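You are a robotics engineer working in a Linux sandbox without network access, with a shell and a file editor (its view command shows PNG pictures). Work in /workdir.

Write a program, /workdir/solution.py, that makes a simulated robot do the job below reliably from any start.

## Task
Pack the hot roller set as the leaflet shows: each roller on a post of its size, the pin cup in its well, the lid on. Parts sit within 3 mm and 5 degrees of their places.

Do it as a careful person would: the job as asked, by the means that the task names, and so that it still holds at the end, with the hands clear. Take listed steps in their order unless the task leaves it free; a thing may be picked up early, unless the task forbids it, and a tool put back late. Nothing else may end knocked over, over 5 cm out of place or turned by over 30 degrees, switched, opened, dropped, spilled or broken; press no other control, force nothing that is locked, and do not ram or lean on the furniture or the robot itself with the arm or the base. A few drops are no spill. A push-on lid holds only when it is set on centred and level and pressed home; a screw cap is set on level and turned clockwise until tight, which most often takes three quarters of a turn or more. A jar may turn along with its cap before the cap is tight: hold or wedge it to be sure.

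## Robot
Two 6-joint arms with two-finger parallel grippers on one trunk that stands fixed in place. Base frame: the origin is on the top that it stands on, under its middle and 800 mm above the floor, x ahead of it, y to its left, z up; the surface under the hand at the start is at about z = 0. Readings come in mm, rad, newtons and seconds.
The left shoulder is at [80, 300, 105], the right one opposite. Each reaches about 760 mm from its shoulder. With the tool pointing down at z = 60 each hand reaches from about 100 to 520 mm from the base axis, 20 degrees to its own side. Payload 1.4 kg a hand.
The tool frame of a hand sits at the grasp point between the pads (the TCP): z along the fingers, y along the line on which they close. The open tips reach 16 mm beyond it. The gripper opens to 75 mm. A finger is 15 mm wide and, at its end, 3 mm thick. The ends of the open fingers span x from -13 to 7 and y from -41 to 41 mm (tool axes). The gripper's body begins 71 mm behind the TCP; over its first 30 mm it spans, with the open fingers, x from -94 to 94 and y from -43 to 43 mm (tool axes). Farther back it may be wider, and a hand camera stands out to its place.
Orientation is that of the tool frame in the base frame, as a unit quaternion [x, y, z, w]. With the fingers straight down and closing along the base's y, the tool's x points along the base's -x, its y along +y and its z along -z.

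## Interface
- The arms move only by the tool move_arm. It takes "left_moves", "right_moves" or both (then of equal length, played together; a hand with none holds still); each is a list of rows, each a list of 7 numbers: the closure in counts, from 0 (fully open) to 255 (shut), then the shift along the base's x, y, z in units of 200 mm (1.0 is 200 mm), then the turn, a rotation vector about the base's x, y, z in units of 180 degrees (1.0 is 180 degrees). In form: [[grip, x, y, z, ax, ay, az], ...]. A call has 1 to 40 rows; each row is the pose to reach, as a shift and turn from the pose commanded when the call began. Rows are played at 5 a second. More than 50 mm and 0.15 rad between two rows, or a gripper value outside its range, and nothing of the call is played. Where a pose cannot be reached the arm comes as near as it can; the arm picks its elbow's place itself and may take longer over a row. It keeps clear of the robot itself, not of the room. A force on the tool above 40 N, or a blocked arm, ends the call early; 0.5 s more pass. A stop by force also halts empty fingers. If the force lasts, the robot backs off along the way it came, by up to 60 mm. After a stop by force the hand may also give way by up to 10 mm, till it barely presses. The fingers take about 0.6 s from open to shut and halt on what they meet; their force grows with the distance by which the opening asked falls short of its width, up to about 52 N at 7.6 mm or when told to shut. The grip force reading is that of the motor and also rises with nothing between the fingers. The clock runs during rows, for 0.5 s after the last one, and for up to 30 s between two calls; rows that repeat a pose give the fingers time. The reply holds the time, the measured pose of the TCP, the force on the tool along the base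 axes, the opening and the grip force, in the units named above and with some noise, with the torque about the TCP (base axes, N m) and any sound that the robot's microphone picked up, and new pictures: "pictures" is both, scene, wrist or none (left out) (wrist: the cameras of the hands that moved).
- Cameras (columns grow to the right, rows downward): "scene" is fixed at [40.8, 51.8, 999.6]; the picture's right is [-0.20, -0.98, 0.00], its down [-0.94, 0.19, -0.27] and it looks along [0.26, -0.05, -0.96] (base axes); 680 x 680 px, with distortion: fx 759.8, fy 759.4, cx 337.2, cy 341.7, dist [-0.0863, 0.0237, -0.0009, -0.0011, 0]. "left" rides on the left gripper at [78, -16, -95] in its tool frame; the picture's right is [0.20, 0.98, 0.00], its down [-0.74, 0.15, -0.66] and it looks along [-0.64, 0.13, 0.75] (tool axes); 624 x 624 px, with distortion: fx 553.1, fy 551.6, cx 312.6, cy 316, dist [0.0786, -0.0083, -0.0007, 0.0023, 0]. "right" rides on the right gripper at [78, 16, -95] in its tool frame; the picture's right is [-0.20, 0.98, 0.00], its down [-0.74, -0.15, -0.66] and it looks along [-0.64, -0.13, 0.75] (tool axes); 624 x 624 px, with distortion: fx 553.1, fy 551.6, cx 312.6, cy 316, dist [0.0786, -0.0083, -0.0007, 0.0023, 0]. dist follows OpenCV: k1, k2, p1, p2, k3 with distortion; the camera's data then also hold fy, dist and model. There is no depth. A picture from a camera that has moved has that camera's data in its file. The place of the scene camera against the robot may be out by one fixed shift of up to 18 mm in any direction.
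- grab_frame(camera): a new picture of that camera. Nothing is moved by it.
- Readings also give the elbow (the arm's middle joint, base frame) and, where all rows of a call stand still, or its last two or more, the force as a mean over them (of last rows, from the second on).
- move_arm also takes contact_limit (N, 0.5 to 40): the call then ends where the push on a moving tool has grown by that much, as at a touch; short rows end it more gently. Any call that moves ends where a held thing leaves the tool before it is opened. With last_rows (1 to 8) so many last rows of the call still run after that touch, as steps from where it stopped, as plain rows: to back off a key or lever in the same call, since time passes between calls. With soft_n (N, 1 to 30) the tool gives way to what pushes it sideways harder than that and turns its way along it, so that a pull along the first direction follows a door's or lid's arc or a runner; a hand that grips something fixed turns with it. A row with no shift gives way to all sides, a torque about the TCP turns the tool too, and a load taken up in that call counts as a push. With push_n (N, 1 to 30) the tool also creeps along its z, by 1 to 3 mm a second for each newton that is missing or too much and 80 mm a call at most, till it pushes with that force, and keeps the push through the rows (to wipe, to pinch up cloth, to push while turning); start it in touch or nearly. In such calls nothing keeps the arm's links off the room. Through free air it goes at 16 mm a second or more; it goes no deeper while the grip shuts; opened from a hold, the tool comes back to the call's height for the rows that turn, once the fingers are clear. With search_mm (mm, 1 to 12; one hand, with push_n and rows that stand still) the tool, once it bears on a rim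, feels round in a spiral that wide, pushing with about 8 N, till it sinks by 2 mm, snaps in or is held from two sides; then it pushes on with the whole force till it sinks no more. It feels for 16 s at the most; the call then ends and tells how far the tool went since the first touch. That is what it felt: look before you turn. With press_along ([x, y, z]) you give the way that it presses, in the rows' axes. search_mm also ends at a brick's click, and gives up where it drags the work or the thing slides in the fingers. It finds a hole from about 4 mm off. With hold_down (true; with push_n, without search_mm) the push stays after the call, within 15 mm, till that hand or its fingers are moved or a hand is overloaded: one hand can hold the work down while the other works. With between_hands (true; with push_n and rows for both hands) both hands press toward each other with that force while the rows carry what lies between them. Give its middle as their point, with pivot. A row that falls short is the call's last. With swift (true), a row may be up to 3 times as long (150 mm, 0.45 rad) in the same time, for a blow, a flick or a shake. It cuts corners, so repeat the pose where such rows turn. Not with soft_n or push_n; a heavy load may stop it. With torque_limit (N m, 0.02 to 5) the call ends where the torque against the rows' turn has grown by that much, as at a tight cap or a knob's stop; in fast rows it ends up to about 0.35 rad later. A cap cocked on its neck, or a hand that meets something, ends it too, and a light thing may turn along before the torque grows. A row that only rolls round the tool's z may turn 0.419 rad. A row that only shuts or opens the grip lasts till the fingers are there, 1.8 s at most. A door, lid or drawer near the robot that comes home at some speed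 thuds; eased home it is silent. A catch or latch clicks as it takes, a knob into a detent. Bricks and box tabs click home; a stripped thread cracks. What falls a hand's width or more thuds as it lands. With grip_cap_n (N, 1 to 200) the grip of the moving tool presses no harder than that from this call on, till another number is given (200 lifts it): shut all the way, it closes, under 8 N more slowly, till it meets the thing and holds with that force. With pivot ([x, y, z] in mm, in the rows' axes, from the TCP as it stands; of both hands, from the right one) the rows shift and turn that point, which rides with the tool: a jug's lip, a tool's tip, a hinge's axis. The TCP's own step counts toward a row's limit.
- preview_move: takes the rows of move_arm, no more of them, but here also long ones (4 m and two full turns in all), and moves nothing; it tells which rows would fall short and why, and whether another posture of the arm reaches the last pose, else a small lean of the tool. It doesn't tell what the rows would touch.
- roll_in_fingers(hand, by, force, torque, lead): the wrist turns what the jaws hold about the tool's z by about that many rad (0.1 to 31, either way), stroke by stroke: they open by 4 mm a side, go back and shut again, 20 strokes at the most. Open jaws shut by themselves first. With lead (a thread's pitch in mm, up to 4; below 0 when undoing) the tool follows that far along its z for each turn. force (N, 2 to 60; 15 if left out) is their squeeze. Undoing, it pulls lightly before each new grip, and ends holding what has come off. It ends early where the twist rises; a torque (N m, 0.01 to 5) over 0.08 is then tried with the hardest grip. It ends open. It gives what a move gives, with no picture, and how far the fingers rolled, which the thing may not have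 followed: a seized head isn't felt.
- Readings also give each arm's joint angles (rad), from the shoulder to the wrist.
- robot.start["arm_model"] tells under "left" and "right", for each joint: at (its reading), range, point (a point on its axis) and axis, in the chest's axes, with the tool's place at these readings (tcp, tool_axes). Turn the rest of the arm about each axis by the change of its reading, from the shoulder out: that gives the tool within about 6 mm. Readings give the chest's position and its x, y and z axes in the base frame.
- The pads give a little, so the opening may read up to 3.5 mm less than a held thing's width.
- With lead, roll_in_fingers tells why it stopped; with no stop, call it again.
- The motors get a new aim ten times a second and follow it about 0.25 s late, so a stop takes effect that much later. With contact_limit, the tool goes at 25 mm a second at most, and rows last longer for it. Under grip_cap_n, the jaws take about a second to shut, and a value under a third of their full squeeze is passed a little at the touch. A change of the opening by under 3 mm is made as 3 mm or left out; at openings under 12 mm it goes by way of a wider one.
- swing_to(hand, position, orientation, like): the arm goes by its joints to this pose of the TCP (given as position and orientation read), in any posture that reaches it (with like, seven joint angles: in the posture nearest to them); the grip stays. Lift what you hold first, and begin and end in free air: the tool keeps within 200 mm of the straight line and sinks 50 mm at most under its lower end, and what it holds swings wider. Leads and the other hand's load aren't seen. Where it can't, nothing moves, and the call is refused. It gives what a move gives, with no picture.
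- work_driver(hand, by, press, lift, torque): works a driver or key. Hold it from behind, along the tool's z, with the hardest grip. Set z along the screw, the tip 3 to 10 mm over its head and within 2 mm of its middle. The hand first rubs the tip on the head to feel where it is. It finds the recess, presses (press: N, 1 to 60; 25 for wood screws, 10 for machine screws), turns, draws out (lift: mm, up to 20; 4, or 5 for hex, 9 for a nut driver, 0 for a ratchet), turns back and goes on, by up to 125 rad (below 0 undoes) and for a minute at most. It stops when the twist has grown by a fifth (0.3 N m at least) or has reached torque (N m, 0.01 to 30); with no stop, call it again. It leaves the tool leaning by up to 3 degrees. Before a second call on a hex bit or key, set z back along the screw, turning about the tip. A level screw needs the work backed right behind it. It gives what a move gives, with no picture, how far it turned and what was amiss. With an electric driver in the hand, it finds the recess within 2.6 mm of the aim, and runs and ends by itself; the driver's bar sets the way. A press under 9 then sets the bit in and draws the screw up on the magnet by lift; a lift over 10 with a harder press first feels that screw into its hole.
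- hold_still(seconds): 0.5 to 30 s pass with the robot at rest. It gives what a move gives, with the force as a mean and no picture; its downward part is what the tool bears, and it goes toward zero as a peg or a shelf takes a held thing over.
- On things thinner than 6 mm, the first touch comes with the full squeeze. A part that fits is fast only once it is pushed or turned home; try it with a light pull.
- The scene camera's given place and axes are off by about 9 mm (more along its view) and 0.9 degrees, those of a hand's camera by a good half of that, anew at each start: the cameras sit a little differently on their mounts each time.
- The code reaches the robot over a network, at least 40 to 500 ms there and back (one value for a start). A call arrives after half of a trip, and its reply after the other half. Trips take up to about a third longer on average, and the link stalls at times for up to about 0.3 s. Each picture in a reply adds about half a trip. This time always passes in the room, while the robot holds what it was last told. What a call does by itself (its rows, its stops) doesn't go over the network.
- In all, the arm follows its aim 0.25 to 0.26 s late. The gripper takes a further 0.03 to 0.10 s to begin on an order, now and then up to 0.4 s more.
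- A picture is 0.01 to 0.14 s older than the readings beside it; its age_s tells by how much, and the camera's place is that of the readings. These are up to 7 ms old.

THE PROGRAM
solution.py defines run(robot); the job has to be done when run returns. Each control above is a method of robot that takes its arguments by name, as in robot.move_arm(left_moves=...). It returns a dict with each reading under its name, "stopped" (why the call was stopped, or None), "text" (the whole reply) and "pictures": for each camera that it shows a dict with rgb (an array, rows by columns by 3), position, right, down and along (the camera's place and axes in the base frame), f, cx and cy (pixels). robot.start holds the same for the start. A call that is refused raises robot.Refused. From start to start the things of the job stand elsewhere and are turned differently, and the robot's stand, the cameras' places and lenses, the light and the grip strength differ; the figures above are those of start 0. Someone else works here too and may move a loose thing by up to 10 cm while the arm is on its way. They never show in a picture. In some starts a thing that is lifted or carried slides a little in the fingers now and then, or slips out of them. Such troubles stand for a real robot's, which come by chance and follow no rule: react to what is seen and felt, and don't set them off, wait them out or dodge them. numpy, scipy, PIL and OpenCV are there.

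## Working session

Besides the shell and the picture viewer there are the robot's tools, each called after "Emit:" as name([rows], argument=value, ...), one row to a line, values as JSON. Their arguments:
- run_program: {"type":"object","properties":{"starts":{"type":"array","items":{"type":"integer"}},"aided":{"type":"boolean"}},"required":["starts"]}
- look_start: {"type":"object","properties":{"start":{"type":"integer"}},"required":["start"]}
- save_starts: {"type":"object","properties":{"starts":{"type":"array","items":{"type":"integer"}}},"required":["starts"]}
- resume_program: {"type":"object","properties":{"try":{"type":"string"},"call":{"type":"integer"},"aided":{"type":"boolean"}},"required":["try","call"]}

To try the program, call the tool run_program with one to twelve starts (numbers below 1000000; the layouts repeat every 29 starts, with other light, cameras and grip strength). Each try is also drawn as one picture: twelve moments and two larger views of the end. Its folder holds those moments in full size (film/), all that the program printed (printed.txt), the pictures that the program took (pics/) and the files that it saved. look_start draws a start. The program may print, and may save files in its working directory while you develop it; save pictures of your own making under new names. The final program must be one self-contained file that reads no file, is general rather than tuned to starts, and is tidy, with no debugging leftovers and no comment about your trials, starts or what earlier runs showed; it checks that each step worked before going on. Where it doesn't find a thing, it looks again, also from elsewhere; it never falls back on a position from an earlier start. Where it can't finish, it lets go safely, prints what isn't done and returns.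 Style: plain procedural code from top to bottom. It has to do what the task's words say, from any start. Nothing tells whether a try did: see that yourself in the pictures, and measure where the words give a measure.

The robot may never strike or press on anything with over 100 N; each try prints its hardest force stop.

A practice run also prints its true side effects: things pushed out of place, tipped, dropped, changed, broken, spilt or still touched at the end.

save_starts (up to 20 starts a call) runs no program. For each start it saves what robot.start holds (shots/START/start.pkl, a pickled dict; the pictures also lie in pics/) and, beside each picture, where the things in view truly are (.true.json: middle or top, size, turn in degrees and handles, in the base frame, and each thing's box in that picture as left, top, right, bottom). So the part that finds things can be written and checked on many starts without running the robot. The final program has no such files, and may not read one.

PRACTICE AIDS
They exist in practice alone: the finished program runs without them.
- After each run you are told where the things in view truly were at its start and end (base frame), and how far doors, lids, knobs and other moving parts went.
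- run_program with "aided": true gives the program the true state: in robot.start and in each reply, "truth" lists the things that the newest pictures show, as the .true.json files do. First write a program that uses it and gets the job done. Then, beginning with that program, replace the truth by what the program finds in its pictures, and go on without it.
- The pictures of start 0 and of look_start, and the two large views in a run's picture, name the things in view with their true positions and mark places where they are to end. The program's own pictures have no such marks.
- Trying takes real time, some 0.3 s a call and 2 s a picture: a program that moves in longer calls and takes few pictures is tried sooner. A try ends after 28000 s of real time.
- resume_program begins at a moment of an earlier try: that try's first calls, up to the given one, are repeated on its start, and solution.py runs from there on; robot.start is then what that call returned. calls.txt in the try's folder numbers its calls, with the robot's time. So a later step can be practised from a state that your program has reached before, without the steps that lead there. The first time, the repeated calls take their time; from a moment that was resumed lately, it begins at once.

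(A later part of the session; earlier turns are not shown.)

View /tmp/a.png

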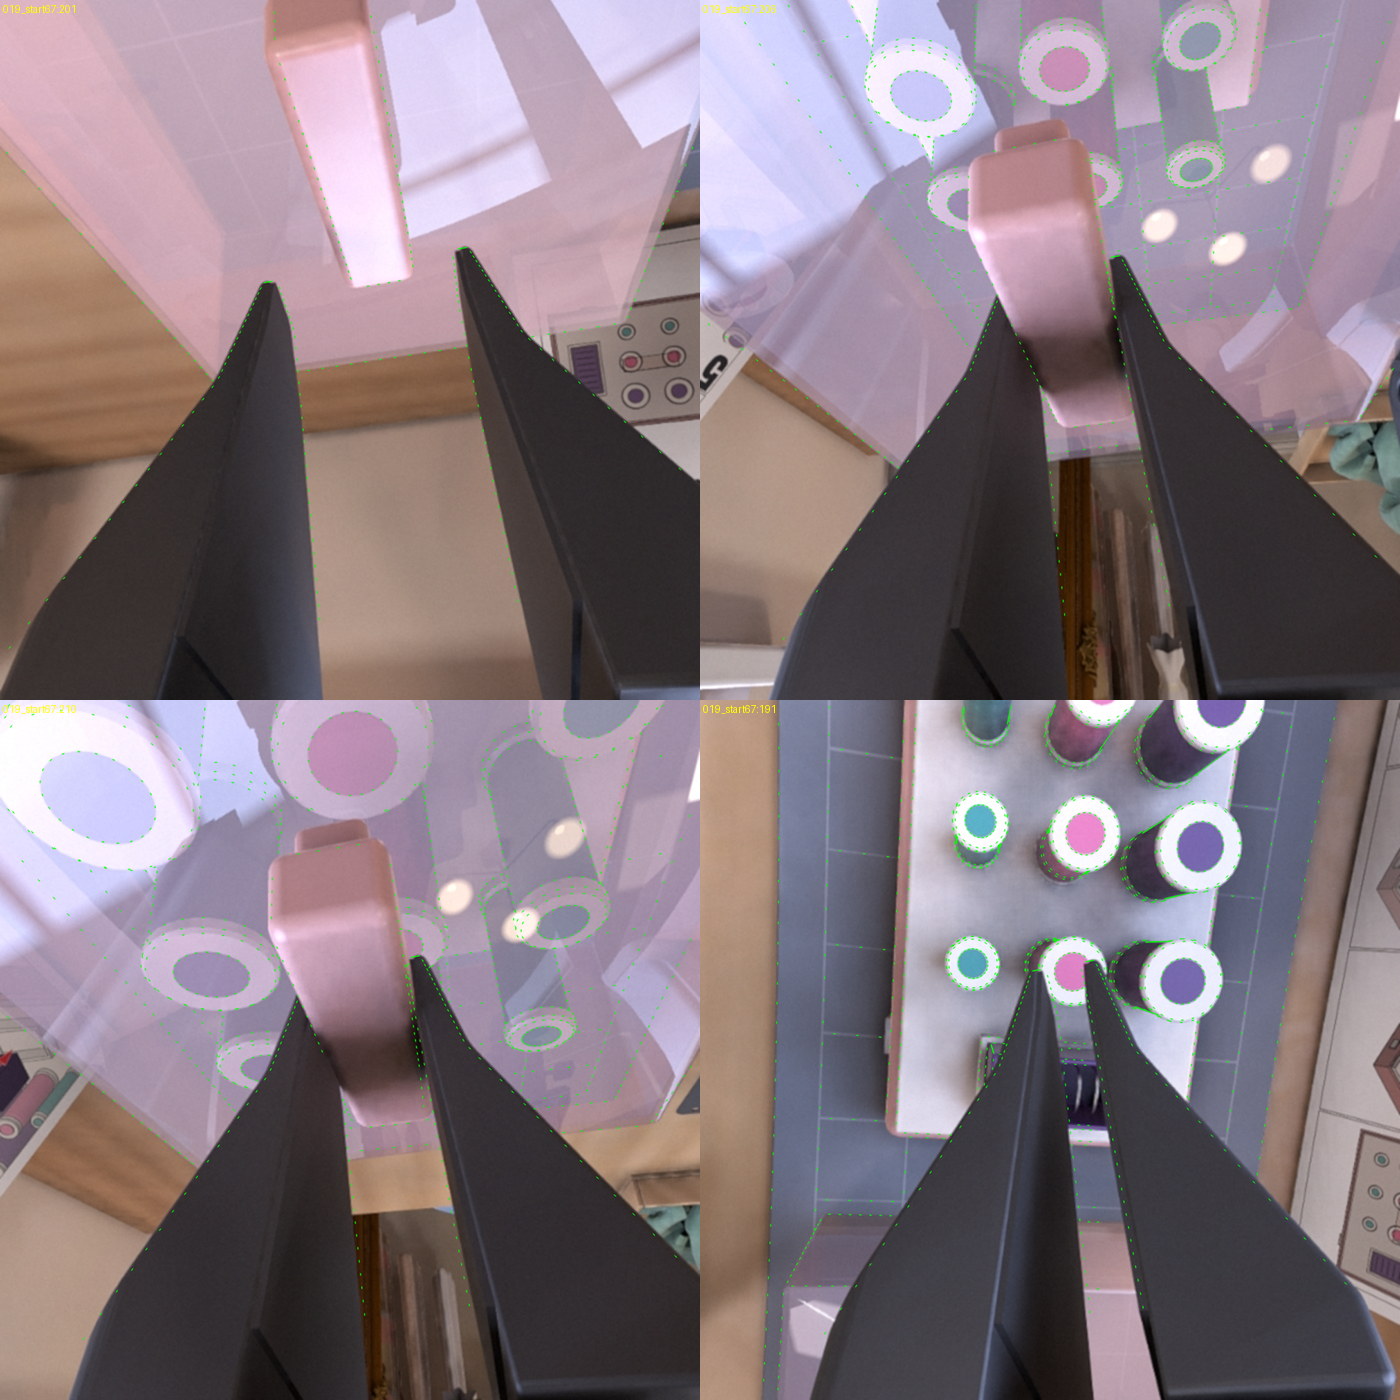

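```bash
cd /workdir/dev; wc -l p1.py p2.py p3.py hook.py; cat p1.py
```

```text
  646 p1.py
  613 p2.py
  351 p3.py
   81 hook.py
 1691 total
"""Pack the hot roller set: each roller on a post of its size, the pin cup in its well, the lid on.

One Kalman filter holds the errors of both arms, the places of the cameras and the poses of all
things.  Each picture corrects it through the things' edges, and each move is planned from it.
Lengths are in mm, angles in rad, poses are 4 x 4 matrices.
"""
from types import SimpleNamespace

import cv2
import numpy as np
from scipy.spatial import ConvexHull
from scipy.spatial.transform import Rotation

DEG = np.pi / 180
UP = np.array([0.0, 0, 1])
HANDS = ("left", "right")
SIZES = ("large", "medium", "small")
ROLLERS = [f"{size} roller {n}" for size in SIZES for n in (1, 2, 3)]
THINGS = ["case", "mat", *ROLLERS, "cup", "lid"]

# The part of the table that the arms can work on.
TABLE_X, TABLE_Y, TABLE_MIDDLE = (-60, 450), (-540, 540), np.array([280.0, 0, 0])

# The set.  A thing's frame lies in the middle of its foot, with z up.
MAT_HALF, MAT_HEIGHT = (149.3, 394.4), 5.0
PLATE_TOP, POST_TOP, WELL_Y, WELL_TOP, LID_SEAT = 43.8, 94.0, -84.5, 55.6, 36.1
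POST_X = {"large": 44.0, "medium": -4.0, "small": -46.0}
POST_Y = (85.0, 30.0, -25.0)
POST_RADIUS = {"large": 9.0, "medium": 7.0, "small": 5.0}
FLANGE_RADIUS = {"large": 18.0, "medium": 14.5, "small": 11.0}
BODY_RADIUS = {size: radius - 0.92 for size, radius in FLANGE_RADIUS.items()}
DISC_RADIUS = {"large": 9.85, "medium": 8.0, "small": 6.0}
ROLLER_HEIGHT = 62.0
CUP_HALF, CUP_HEIGHT = (33.8, 16.8), 39.7
LID_HALF, LID_HEIGHT = (121.5, 81.5), 80.0
HANDLE_HALF, HANDLE_FOOT, HANDLE_TOP = (35.0, 8.0), 92.0, 106.0
PURPLE, PINK, TEAL, SALMON, WHITE, DULL, TINTED, DARK, LIGHT = range(9)
ROLLER_COLOUR = {"large": PURPLE, "medium": PINK, "small": TEAL}

# The arms.  Per joint: friction's dead band, scatter of a move, backlash, and bending under the arm's weight.
JOINTS = [0, 1, 3, 4, 5, 6]
UPRIGHT = np.array([0, 0, 90, 90, 90, 0]) * DEG
DEAD_BAND = np.array([0.2, 0.63, 0.5, 0.34, 0.34, 0.28]) * DEG
SCATTER = np.array([0.2, 0.25, 0.32, 0.24, 0.23, 0.18]) * DEG
BACKLASH = np.array([0.16, 0.03, 0.01, 0.03, 0.07, 0.05]) * DEG
BENDING = np.array([0, 0.0009, 0.0015, 0.003, 0, 0])
FULL_OPENING = 75.0

S = SimpleNamespace()


class Setback(Exception):
    """A step did not work out."""


# ---------------------------------------------------------------------------- poses

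def unit(v):
    return v / np.maximum(np.linalg.norm(v, axis=-1, keepdims=True), 1e-9)


def pose(position=(0, 0, 0), turn=(0, 0, 0)):
    """Poses from positions and rotation vectors; either may be a batch."""
    position, turn = np.broadcast_arrays(np.asarray(position, float), np.asarray(turn, float))
    T = np.zeros(position.shape[:-1] + (4, 4))
    T[..., :3, :3] = Rotation.from_rotvec(turn.reshape(-1, 3).copy()).as_matrix().reshape(turn.shape + (3,))
    T[..., :3, 3], T[..., 3, 3] = position, 1
    return T


def about(axis, angle):
    """Turns about the x, y or z axis."""
    return pose(turn=np.multiply.outer(angle, np.eye(3)["xyz".index(axis)]))


def from_twist(twist):
    return pose(twist[..., :3], twist[..., 3:])


def to_twist(T):
    return np.r_[T[:3, 3], Rotation.from_matrix(T[:3, :3]).as_rotvec()]


def inverse(T):
    return np.linalg.inv(T)


def carry(T, points):
    """Points moved by a pose or by each of a batch of poses."""
    return points @ np.swapaxes(T[..., :3, :3], -1, -2) + T[..., None, :3, 3]


def adjoint(T):
    R = T[:3, :3]
    return np.block([[R, np.cross(T[:3, 3], R.T).T], [np.zeros((3, 3)), R]])


def from_axes(position, axes):
    return pose(position, Rotation.from_matrix(np.array(axes, float).T).as_rotvec())


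# ---------------------------------------------------------------------------- arm kinematics

def forward(arm, q):
    """Tool pose, joint axes and points on them, seen from the arm's base; q may be a batch."""
    T, axes, points = pose(np.zeros(np.shape(q)[:-1] + (3,))), [], []
    for axis, point, angle in zip(arm.axes, arm.points, np.moveaxis(q - arm.at, -1, 0)):
        axes.append(T[..., :3, :3] @ axis)
        points.append(T[..., :3, :3] @ point + T[..., :3, 3])
        T = T @ pose(point, np.multiply.outer(angle, axis)) @ pose(-point)
    return T @ arm.tool, np.array(axes), np.array(points)


def new_arm(model, chest):
    """An arm's model, restated for the posture in which its axes lie along the base's."""
    points = np.array(model["point"], float)[JOINTS] + chest
    base = points[0] * (1, 1, 0)
    arm = SimpleNamespace(base=base, points=points - base, axes=unit(np.array(model["axis"], float)[JOINTS]),
                          at=np.array(model["at"])[JOINTS], limits=np.array(model["range"])[JOINTS],
                          tool=from_axes(model["tcp"] + chest - base, model["tool_axes"]),
                          offsets=np.zeros(6), lash=np.zeros(6), sag=np.zeros(6), q=None, aim=None,
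                          width=FULL_OPENING, opening=FULL_OPENING, parked=None,
                          fingers_seen=False, calibrated=False, barred=[], tries=0)
    arm.tool, arm.axes, arm.points = forward(arm, UPRIGHT)
    arm.at = UPRIGHT
    return arm


def backward(arm, T):
    """Joint angles for a batch of tool poses, elbow up; NaN where out of reach."""
    shoulder, elbow, wrist = (complex(p[0], p[2]) for p in arm.points[1:4])
    centre = np.array([arm.points[5, 0], 0, arm.points[4, 2]])
    moved = T @ inverse(arm.tool)
    target = carry(moved, centre[None])[..., 0, :]
    yaw = np.arctan2(target[..., 1], target[..., 0])
    M = about("z", -yaw) @ moved
    pitch = np.arctan2(M[..., 0, 2], M[..., 2, 2])
    lean = -np.arcsin(np.clip(M[..., 1, 2], -1, 1))
    roll = np.arctan2(M[..., 1, 0], M[..., 1, 1])
    upper, fore = elbow - shoulder, wrist - elbow
    reach = (np.hypot(target[..., 0], target[..., 1]) + 1j * target[..., 2] - shoulder
             - (complex(centre[0], centre[2]) - wrist) * np.exp(-1j * pitch))
    cosine = (abs(reach) ** 2 - abs(upper) ** 2 - abs(fore) ** 2) / (2 * abs(upper) * abs(fore))
    bend = np.arccos(np.clip(cosine, -1, 1)) - np.angle(upper / fore)
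    lift = np.angle((upper + fore * np.exp(-1j * bend)) / reach)
    signs = np.sign([arm.axes[0, 2], 1, 1, 1, arm.axes[4, 0], arm.axes[5, 2]])
    q = UPRIGHT + signs * np.stack([yaw, lift, bend, pitch - lift - bend, lean, roll], -1)
    return np.where(np.abs(cosine)[..., None] < 1, q, np.nan)


def true_joints(arm, q):
    """Where the joints stand when they read q."""
    tool, _, p = forward(arm, q)
    weights = (((p[1] + p[2]) / 2, 0.012, 2), ((p[2] + p[3]) / 2, 0.009, 3), (p[4], 0.005, 4),
               (carry(tool, np.array([[-30, 0, -110]]))[0], 0.009, 6))
    radial = unit(p[3] * (1, 1, 0))
    torque = sum(weight * ((centre - p) @ radial) * (np.arange(6) < last) for centre, weight, last in weights)
    return q + arm.offsets + BENDING * torque - arm.lash


# ---------------------------------------------------------------------------- the filter

def kind_of(name):
    return name.split()[0]


def slot(name):
    first = 6 * S.slots.index(name)
    return slice(first, first + 6)


def loosen(name, shift, turn, axes=np.eye(4)):
    """Add doubt to a frame's pose, along and about axes that are given in that frame."""
    root = adjoint(axes) * np.r_[np.broadcast_to(shift, 3), np.broadcast_to(turn, 3)]
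    root[5] *= kind_of(name) not in SIZES
    S.cov[slot(name), slot(name)] += root @ root.T


def set_frame(name, parent, T, shift, turn):
    """Begin a frame anew at the pose T on its parent, with this much doubt."""
    S.frames[name] = SimpleNamespace(parent=parent, pose=T)
    S.cov[slot(name), :] = S.cov[:, slot(name)] = 0
    loosen(name, shift, turn)


def locate(name):
    """A frame's pose in the room, and how its twist depends on the filter's errors."""
    if name is None:
        return np.eye(4), np.zeros((6, len(S.cov)))
    frame = S.frames[name]
    T, slope = locate(frame.parent)
    if name in HANDS:
        arm = S.arms[name]
        tool, axes, points = forward(arm, true_joints(arm, arm.q))
        slope[:, slot(name + " joints")] += adjoint(T) @ np.hstack([np.cross(points, axes), axes]).T
        T = T @ tool
    T = T @ frame.pose
    slope[:, slot(name)] += adjoint(T)
    return T, slope


def where(name):
    return locate(name)[0]


def relation(camera, name):
    """A frame's pose as a camera should see it, and its slope in the frame's own axes."""
    (C, camera_slope), (T, slope) = locate(camera), locate(name)
    return inverse(C) @ T, adjoint(inverse(T)) @ (slope - camera_slope)


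def correct(camera, name, match):
    """Take a fitted pose into the filter."""
    applied = np.zeros(len(S.cov))
    for _ in range(3):
        expected, slope = relation(camera, name)
        gain = S.cov @ slope.T @ np.linalg.inv(np.eye(6) + match.weight @ slope @ S.cov @ slope.T)
        gap = to_twist(inverse(match.pose) @ expected) - slope @ applied
        step = gain @ (match.pull - match.weight @ gap) - applied
        applied += step
        for key, frame in S.frames.items():
            frame.pose = frame.pose @ from_twist(step[slot(key)])
        for hand, arm in S.arms.items():
            arm.offsets = arm.offsets + step[slot(hand + " joints")]
    S.cov -= gain @ match.weight @ slope @ S.cov
    S.cov = (S.cov + S.cov.T) / 2


def take_readings(reply):
    for hand, arm in S.arms.items():
        q = np.array(reply[hand + "_joint angles"])[JOINTS]
        change = np.zeros(6) if arm.q is None else q - arm.q
        arm.lash = np.clip(arm.lash + change, -BACKLASH, BACKLASH)
        arm.q, arm.width = q, reply[hand + "_gripper_width"]
        arm.aim = q + arm.sag if arm.aim is None else arm.aim
        if np.abs(change).max() > 0.0015:
            drift = DEG * np.sqrt(0.02 ** 2 + 0.08 ** 2 * np.linalg.norm(change))
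            loosen(hand + " joints", drift, drift)


def picture_pose(picture):
    return from_axes(picture["position"], [picture["right"], picture["down"], picture["along"]])


def doubt_arm(hand, share):
    loosen(hand + " base", share * np.array([12, 6, 5]), share * DEG)
    loosen(hand + " joints", share * 0.8 * DEG, share * np.array([3.2, 2.2, 2.2]) * DEG)


def begin(robot):
    """Set the filter up from the first readings."""
    start = robot.start
    S.robot, S.frames, S.rng = robot, {}, np.random.default_rng(0)
    S.focus, S.origins, S.ends_known = TABLE_MIDDLE, {}, set()
    S.slots = [hand + part for hand in HANDS for part in ("", " base", " joints", " camera")]
    S.slots += ["scene camera", *THINGS]
    S.cov = np.zeros((6 * len(S.slots),) * 2)
    chest = np.array(start["chest position"], float)
    S.arms = {hand: new_arm(start["arm_model"][hand], chest) for hand in HANDS}
    take_readings(start)
    for hand, arm in S.arms.items():
        mount = inverse(pose(arm.base) @ forward(arm, arm.q)[0]) @ picture_pose(start["pictures"][hand])
        set_frame(hand + " base", None, pose(arm.base), 0, 0)
        set_frame(hand, hand + " base", np.eye(4), 3, 0.7 * DEG)
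        set_frame(hand + " camera", hand, mount, (3.5, 3.5, 7), 0.4 * DEG)
        doubt_arm(hand, 1.0)
    set_frame("scene camera", None, picture_pose(start["pictures"]["scene"]), (9, 9, 14), 0.8 * DEG)
    for hand in HANDS:
        see_fingers(new_view(hand, start["pictures"][hand]), hand)


# ---------------------------------------------------------------------------- shapes

def line(a, b, count, stripe=0):
    """Edge samples: point, direction, and whether it is a bright stripe rather than a step."""
    a, b = np.array(a, float), np.array(b, float)
    along = (np.arange(count)[:, None] + 0.5) / count
    return np.c_[a + (b - a) * along, np.tile([*unit(b - a), stripe], (count, 1))]


def ring(x, y, z, radius, count):
    a = (np.arange(count) + 0.5) * 2 * np.pi / count
    return np.c_[x + radius * np.cos(a), y + radius * np.sin(a), z + 0 * a, -np.sin(a), np.cos(a), 0 * a, 0 * a]


def flanks(x, y, low, high, eye, count):
    """The two outlines of an upright cone between the (height, radius) pairs low and high."""
    (z0, r0), (z1, r1) = low, high
    towards = complex(eye[0] - x, eye[1] - y)
    cosine = (r0 + (r1 - r0) * (eye[2] - z0) / (z1 - z0)) / max(abs(towards), 1e-6)
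    if abs(cosine) >= 1:
        return []
    angles = np.angle(towards) + np.arccos(cosine) * np.array([1, -1])
    return [line((x + r0 * c, y + r0 * s, z0), (x + r1 * c, y + r1 * s, z1), count)
            for c, s in zip(np.cos(angles), np.sin(angles))]


def box_edges(centre, half, spacing, rounding=0.0, eye=None, faces=(1, -1, 0)):
    """Edges round the top (1), round the foot (-1) and at the corners (0); rounded ones only as outlines."""
    X, Y, Z = np.eye(3)
    pairs = [(side, up * Z) for up in faces if up for side in (X, -X, Y, -Y)]
    pairs += [(a, b) for a in (X, -X) for b in (Y, -Y) if 0 in faces]
    edges = []
    for first, second in pairs:
        middle = centre + (first + second) * (np.array(half) - rounding)
        along = np.cross(first, second) * (np.array(half) - rounding - 1)
        if rounding:
            a, b = (eye - middle) @ first - rounding, (eye - middle) @ second - rounding
            if a * b >= 0:
                continue
            middle = middle + rounding * unit(abs(b) * first + abs(a) * second)
        edges.append(line(middle - along, middle + along, int(2 * np.linalg.norm(along) / spacing) + 1))
    return edges


def rim(y, z, half, spacing):
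    return box_edges((0, y, z), (*half, 0), spacing, faces=(1,))


def outline(name, eye):
    """Samples of the edges that a thing, or a hand's fingers, can show to an eye."""
    kind = kind_of(name)
    if kind in SIZES:
        flange, body = FLANGE_RADIUS[kind], BODY_RADIUS[kind]
        edges = [ring(0, 0, z, radius, 22) for z, radius in (
            (62.1, DISC_RADIUS[kind]), (62, flange - 1.15), (61.1, flange), (58, flange), (6.35, body),
            (4.15, flange), (0.2, flange))]
        edges += flanks(0, 0, (7, body), (56, body), eye, 16)
    elif kind == "case":
        edges = box_edges((0, 0, 19.5), (85, 125, 16.6), 9, 8.3, eye)
        edges += box_edges((0, 0, 39.6), (78.35, 118.4, 4.2), 6, 1.0, eye, faces=(1,))
        edges += rim(0, 35.5, (78.35, 118.4), 6)
        edges += rim(WELL_Y, WELL_TOP, (37.8, 22.3), 5) + rim(WELL_Y, WELL_TOP, (34.8, 19.3), 5)
        for size, x in POST_X.items():
            r = POST_RADIUS[size] - 0.05
            for y in POST_Y:
                edges += [ring(x, y, POST_TOP, r - 2.5, 12), ring(x, y, PLATE_TOP, r, 8)]
                edges += flanks(x, y, (46, r), (88, r), eye, 7) + flanks(x, y, (89, r), (94, r - 2.5), eye, 2)
    elif kind == "mat":
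        edges = rim(0, 0, MAT_HALF, 11)
        edges += [line((x, -375, 0), (x, 375, 0), 60, 1) for x in range(-125, 126, 50)]
        edges += [line((-125, y, 0), (125, y, 0), 20, 1) for y in range(-375, 376, 50)]
    elif kind == "cup":
        edges = box_edges((0, 0, CUP_HEIGHT / 2), (*CUP_HALF, CUP_HEIGHT / 2), 4)
< truncated lines 351-375 >
...1, 0, 0), (0, 1, 0), (0, -1, 0)))]


def skin(kind):
    """Samples of the colours on and around a thing."""
    up = (0, 0, 1)
    if kind in SIZES:
        colour, flange, disc = ROLLER_COLOUR[kind], FLANGE_RADIUS[kind], DISC_RADIUS[kind]
        around = ring(0, 0, 0, 1, 10)[:, :3]
        parts = [patch([ring(0, 0, 62, disc / 2, 6)], up, colour),
                 patch([ring(0, 0, 62, (disc + flange) / 2, 8)], up, WHITE),
                 patch([ring(0, 0, 0, (disc + flange) / 2, 8)], (0, 0, -1), WHITE)]
        parts += [patch([around * BODY_RADIUS[kind] + (0, 0, z)], around, colour) for z in (11, 24, 38, 51)]
        parts += [patch([around * flange + (0, 0, z)], around, WHITE) for z in (2, 60)]
    elif kind == "case":
        parts = [patch(rim(0, PLATE_TOP, (68, 108), 28), up, WHITE), patch(rim(0, 0, (112, 140), 50), up, DULL),
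                 *walls((85, 125), [20], 28, SALMON)]
    elif kind == "cup":
        parts = [patch(rim(0, CUP_HEIGHT, (30, 13.5), 9), up, PURPLE), *walls(CUP_HALF, [10, 30], 14, PURPLE)]
    elif kind == "lid":
        parts = [patch(rim(0, HANDLE_TOP, (31, 4), 6), up, SALMON), *walls(HANDLE_HALF, [99], 14, SALMON),
                 patch(rim(0, LID_HEIGHT, (110, 70), 40), up, TINTED)]
    elif kind in HANDS:
        w = S.arms[kind].width / 2
        parts = [patch([(7.7, side * (w + y), z) for side in (1, -1) for z in (8, 0, -8, -16)], (1, 0, -1), colour)
                 for y, colour in ((1.5, DARK), (10, LIGHT))]
        parts += [patch([(-5 - z, side * (w - y), 13 - 1.15 * z) for side in (1, -1) for z in (3, 9, 15, 21)],
                        (1, 0, -1), colour) for y, colour in ((-2, DARK), (3, LIGHT))]
    else:
        parts = [np.zeros((0, 7))]
    return np.vstack(parts)


def hull(points):
    """A convex solid as 18 planes (n, d): inside, n . p + d < 0 for all of them."""
    planes = np.unique(ConvexHull(np.vstack(points)[:, :3]).equations.round(5) + 0.0, axis=0)
    return np.resize(planes, (18, 4))


def block(half, low, high, y=0):
    return hull([(a * half[0], y + b * half[1], z) for a in (1, -1) for b in (1, -1) for z in (low, high)])


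def column(radius, low, high, x=0, y=0):
    return hull([ring(x, y, low, radius, 16), ring(x, y, high, radius, 16)])


def solids(kind):
    """The opaque parts of a thing."""
    if kind in SIZES:
        flange = FLANGE_RADIUS[kind]
        return [column(BODY_RADIUS[kind], 0, 61), column(flange, 58, 61), column(flange - 1.15, 58, 62),
                column(flange, 0.2, 4.1)]
    if kind == "case":
        posts = [column(POST_RADIUS[size] - cut, 40, top, x, y) for size, x in POST_X.items() for y in POST_Y
                 for cut, top in ((0, 89), (2.5, POST_TOP))]
        return [block((82.5, 122.5), 5, 33.5), block((78, 118), 0, PLATE_TOP - 0.3),
                block((37.8, 22.3), 40, WELL_TOP, WELL_Y), *posts]
    if kind == "cup":
        return [block(CUP_HALF, 0, CUP_HEIGHT)]
    if kind == "lid":
        return [block(np.subtract(LID_HALF, 0.6), 0, LID_HEIGHT), block((30, 5), LID_HEIGHT, HANDLE_TOP - 1),
                block(np.subtract(HANDLE_HALF, 0.4), HANDLE_FOOT + 0.4, HANDLE_TOP - 0.4)]
    return [block(MAT_HALF, -MAT_HEIGHT, -1.5)]


def finger_corners(width):
    """Cross-sections of both fingers from the tip to the gripper's body, in the tool frame."""
    sections = ((13.1, -5, 7.7, 2.2), (-13.6, -28, 7.7, 6.7), (-64, -72, 8.3, 27.5))
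    return np.array([[[(x, side * (width / 2 + y), z) for x in (far, near) for y in (0, thick)]
                      for z, far, near, thick in sections] for side in (1, -1)])


def placed(planes, T):
    return np.array(planes) @ inverse(T)


def rod(a, b, radius):
    axis = unit(b - a)
    tilt = unit(np.cross((0, 0, 1), axis)) * np.arccos(axis[2])
    return placed([column(radius, -radius, np.linalg.norm(b - a) + radius)], pose(a, tilt))


def arm_solids(hand):
    arm, tool = S.arms[hand], where(hand)
    fingers = [hull(finger[n:n + 2]) for finger in finger_corners(arm.width) for n in (0, 1)]
    joints = carry(where(hand + " base"), forward(arm, true_joints(arm, arm.q))[2])
    return np.concatenate([placed(fingers + [GRIPPER_BODY], tool),
                           *(rod(a, b, 38) for a, b in zip(joints[1:4], joints[2:5]))])


SOLIDS = {kind_of(name): np.array(solids(kind_of(name))) for name in THINGS}
GRIPPER_BODY = placed([block((40, 55), -190, -64)], pose((-44, 0, 0)))[0]


# ---------------------------------------------------------------------------- pictures

def ramp(value, low, high):
    return np.clip((value - low) / (high - low), 0, 1)


def colour_maps(rgb):
    """How well each pixel suits each colour; hues are judged round a slightly blue grey."""
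    smooth = cv2.GaussianBlur(rgb.astype(np.float32), (0, 0), 0.7)
    red, green, blue = np.moveaxis(np.log(smooth + 12), 2, 0)
    chroma = (red - green - 0.01) + 1j * (blue - green - 0.06)
    strength = np.abs(chroma)
    hues = [ramp(strength, 0.05, 0.15) * ramp(np.abs(np.angle(chroma * np.exp(-1j * hue * DEG))) / DEG, wide + 12, wide)
            for hue, wide in ((62, 20), (22, 13), (185, 28), (-1, 25))]
    white = ramp(smooth.min(2), 95, 165) * ramp(strength, 0.26, 0.16)
    tinted = ramp(0.83 * chroma.real + 0.55 * chroma.imag, 0.04, 0.1)
    dark = ramp(smooth.max(2), 100, 55)
    return np.dstack([*hues, white, 1 - white, tinted, dark, 1 - dark]).astype(np.float32)


def edge_directions(image):
    """Per pixel: the doubled angle of the edge through it, as a vector no longer than one."""
    gx, gy = (cv2.Sobel(image, cv2.CV_32F, n, 1 - n, scale=1 / 8) for n in (1, 0))
    xx, xy, yy = (cv2.GaussianBlur(v.sum(2), (0, 0), 1.2) for v in (gx * gx, gx * gy, gy * gy))
    return np.dstack([xx - yy, 2 * xy]) / (np.hypot(xx - yy, 2 * xy) + 0.012 ** 2)[..., None]


def new_view(camera, picture):
    image = cv2.GaussianBlur(np.sqrt(picture["rgb"].astype(np.float32) / 255 + 0.02), (0, 0), 0.8)
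    return SimpleNamespace(camera=camera + " camera", image=image, size=np.array(image.shape[1::-1]),
                           colours=colour_maps(picture["rgb"]), directions=edge_directions(image),
                           focal=(float(picture["f"]), float(picture.get("fy", picture["f"]))),
                           centre=(float(picture["cx"]), float(picture["cy"])),
                           distortion=[float(k) for k in picture.get("dist", [0] * 4)[:4]])


def project(view, points):
    """Pixels of points given in the camera's frame."""
    k1, k2, p1, p2 = view.distortion
    depth = np.maximum(points[..., 2], 1)
    x, y = np.clip(points[..., 0] / depth, -1, 1), np.clip(points[..., 1] / depth, -1, 1)
    r2 = x * x + y * y
    scale = 1 + (k1 + k2 * r2) * r2 + 2 * (p1 * y + p2 * x)
    return np.stack([(x * scale + p2 * r2) * view.focal[0] + view.centre[0],
                     (y * scale + p1 * r2) * view.focal[1] + view.centre[1]], -1)


def sample(maps, pixels, channel):
    """Values of a stack of maps at pixels, zero outside the picture."""
    u, v = (pixels[..., n].round().astype(int) for n in (0, 1))
    inside = (u >= 0) & (u < maps.shape[1]) & (v >= 0) & (v < maps.shape[0])
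    return maps[v * inside, u * inside, channel] * inside


def hidden(points, planes, grown):
    """Which points a camera at the origin cannot see for the solids, grown by so much."""
    slope = np.einsum("spk,nk->nsp", planes[..., :3], points, optimize=True)
    crossing = (grown - planes[..., 3]) / np.where(slope == 0, 1e-9, slope)
    enters = np.where(slope < 0, crossing, -np.inf).max(2)
    leaves = np.where(slope >= 0, crossing, np.inf).min(2)
    return ((enters < leaves) & (enters < 1) & (leaves > 0)).any(1)


def blockers(view, name):
    """The solids of the arms and of all other things, in the camera's frame.  Off the table the lid is seen through."""
    parts = [arm_solids(hand) for hand in HANDS if hand != name]
    for thing in THINGS:
        if thing in S.frames and thing != name:
            clear = thing == "lid" and S.frames[thing].parent is not None
            parts.append(placed(SOLIDS[kind_of(thing)][int(clear):], where(thing)))
    return np.concatenate(parts) @ where(view.camera)


def in_sight(view, name, seen, samples, others, border=-4):
    """Those samples of a thing at the pose `seen` that are inside the picture and not hidden."""
    points = carry(seen, samples[:, :3])
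    pixels = project(view, points)
    keep = (points[:, 2] > 20) & ((pixels > -border) & (pixels < view.size + border)).all(1)
    samples, points = samples[keep], points[keep]
    keep = ~hidden(points, others, 0.3)
    if name in THINGS:
        keep &= ~hidden(points, placed(SOLIDS[kind_of(name)], seen), -0.15)
    return samples[keep]


def edges_in_sight(view, name, seen, others, border=-4):
    """Visible edge samples, their pixels and normals there, and the pixels' slope by the thing's twist."""
    edges = in_sight(view, name, seen, outline(name, inverse(seen)[:3, 3]), others, border)
    pixels = project(view, carry(seen, edges[:, :3]))
    tangents = project(view, carry(seen, edges[:, :3] + 0.1 * edges[:, 3:6])) - pixels
    normals = unit(tangents[:, ::-1] * (1, -1))
    steps = np.repeat([0.05, 0.0005], 3)
    moved = project(view, carry(seen @ from_twist(np.diag(steps)), edges[:, :3])) - pixels
    return edges, pixels, normals, (moved * normals).sum(2).T / steps


def colour_match(view, poses, samples, maps):
    """For each pose, how well the colours suit the samples that face the camera."""
    poses, samples = poses.astype(np.float32), samples.astype(np.float32)
    points = carry(poses, samples[:, :3])
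    normals = samples[:, 3:6] @ np.swapaxes(poses[:, :3, :3], 1, 2)
    facing = np.clip(-(normals * unit(points)).sum(2) - 0.15, 0, 0.5)
    return (facing * sample(maps, project(view, points), samples[:, 6].astype(int))).sum(1) / (facing.sum(1) + 1e-6)


def lock_on(view, name, expected, spread, others):
    """Search by ever finer random draws, where a thing may be too far off for its edges to be followed."""
    edges, _, normals, slopes = edges_in_sight(view, name, expected, others, 50)
    blur = np.sqrt(((slopes @ spread) * slopes).sum(1).mean()) / 3 if len(edges) > 20 else 0
    if blur < 0.8:
        return expected
    lines_unique = 3 * blur * np.median(carry(expected, edges[:, :3])[:, 2]) / view.focal[0] < 10
    chosen = S.rng.permutation(np.flatnonzero((edges[:, 6] == 0) | lines_unique))[:260]
    points, (nx, ny) = edges[chosen, :3].astype(np.float32), normals[chosen].T
    colours = in_sight(view, name, expected, skin(kind_of(name)), others, 50)
    values, vectors = np.linalg.eigh(spread)
    root = vectors * np.sqrt(np.maximum(values, 0))
    draws = 1.2 * S.rng.normal(size=(int(np.clip(400 * blur, 600, 5000)), 6))
    for stage, keep in enumerate((60, 40, 24, 12, 6, 1)):
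        sigma = max(min(blur, 14) * 0.68 ** stage, 1.2)
        poses = expected @ from_twist(draws @ root.T)
        pixels = project(view, carry(poses.astype(np.float32), points))
        directions = cv2.GaussianBlur(view.directions, (0, 0), sigma)
        score = (sample(directions, pixels, 0) * (nx * nx - ny * ny) + sample(directions, pixels, 1) * 2 * nx * ny)
        score = score.mean(1) - 0.002 * (draws ** 2).sum(1)
        if len(colours):
            score += 0.5 * colour_match(view, poses, colours, view.colours)
        best = draws[np.argsort(-score)[:keep]]
        children = np.repeat(best, 720 // keep, 0)
        draws = np.vstack([best, children + 0.4 * 0.62 ** stage * S.rng.normal(size=children.shape)])
    return expected @ from_twist(root @ best[0])


def edge_candidates(view, pixels, normals, stripes, span):
    """Offsets and merits of the four strongest edges across each sample."""
    across = np.arange(-span - 3, span + 4)[:, None] * normals[:, None]
    profile = 0
    for along in (-1.5, 0, 1.5):
        at = (pixels[:, None] + across + along * normals[:, None, ::-1] * (1, -1)).astype(np.float32)
        profile = profile + cv2.remap(view.image, at, None, cv2.INTER_LINEAR, borderMode=cv2.BORDER_REPLICATE) / 3
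    step = np.linalg.norm(profile[:, 4:-2] - profile[:, 2:-4], axis=2) / 2
    grey = profile.sum(2) / 1.73
    stripe = grey[:, 3:-3] / 2 - np.maximum(grey[:, :-6], grey[:, 6:]) / 4 - (grey[:, :-6] + grey[:, 6:]) / 8
    strength = np.where(stripes[:, None] > 0, np.maximum(stripe, 0), step)
    before, here, after = strength[:, :-2], strength[:, 1:-1], strength[:, 2:]
    peaks = np.where((here > before) & (here >= after), here, 0)
    fraction = np.clip((before - after) / 2 / np.minimum(before - 2 * here + after, -1e-9), -0.5, 0.5)
    order = np.argsort(-peaks, 1)[:, :4]
    peaks = np.take_along_axis(peaks, order, 1)
    return order - span + 1 + np.take_along_axis(fraction, order, 1), peaks ** 2 / (peaks ** 2 + 0.008 ** 2)


def fit(view, name):
    """Fit a thing's edges to a picture.  Gives None where too little of it is in sight."""
    expected, slope = relation(view.camera, name)
    spread = slope @ S.cov @ slope.T
    others = blockers(view, name)
    seen = lock_on(view, name, expected, spread, others)
    for span in (9, 6, 4, 3):
        edges, pixels, normals, slopes = edges_in_sight(view, name, seen, others)
        if len(edges) < 25:
            return None
        offsets, merits = edge_candidates(view, pixels, normals, edges[:, 6], span)
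        swelling = ((pixels - pixels.mean(0)) * normals).sum(1) / np.linalg.norm(pixels.std(0))
        prior, twist, swell = to_twist(inverse(seen) @ expected), np.zeros(6), 0
        for sigma in np.geomspace(span / 2.5, max(0.6, span / 6), 7):
            shares = merits * np.exp(-0.5 * ((offsets - (slopes @ twist + swell * swelling)[:, None]) / sigma) ** 2)
            shares /= shares.sum(1, keepdims=True) + 0.15
            terms = np.c_[slopes, swelling, (shares * offsets).sum(1) / (shares.sum(1) + 1e-9)]
            sums = terms.T @ (terms * shares.sum(1, keepdims=True)) * min(1, 40 / (shares.sum() + 1e-9)) / sigma ** 2
            # Blur makes a thing look a little larger or smaller; that must not be taken for distance.
            blame = sums[6] / (sums[6, 6] + 1 / 0.4 ** 2)
            sums -= np.outer(sums[6], blame)
            weight, pull = sums[:6, :6], sums[:6, 7]
            twist = prior + spread @ np.linalg.solve(np.eye(6) + weight @ spread, pull - weight @ prior)
            swell = blame[7] - blame[:6] @ twist
        seen = seen @ from_twist(twist)
    colours = in_sight(view, name, seen, skin(kind_of(name)), others)
    colour = colour_match(view, seen[None], colours, view.colours)[0] if len(colours) > 3 else None
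    borne, asked = normals.T @ (normals * shares.sum(1, keepdims=True)), normals.T @ normals
    weakest = np.linalg.eigvals(np.linalg.solve(asked + 2 * np.eye(2), borne + np.eye(2))).real.min()
    return SimpleNamespace(pose=seen, weight=weight, pull=pull - weight @ twist, count=len(edges),
                           support=shares.sum(1).mean(), weakest=weakest, colour=colour)
```

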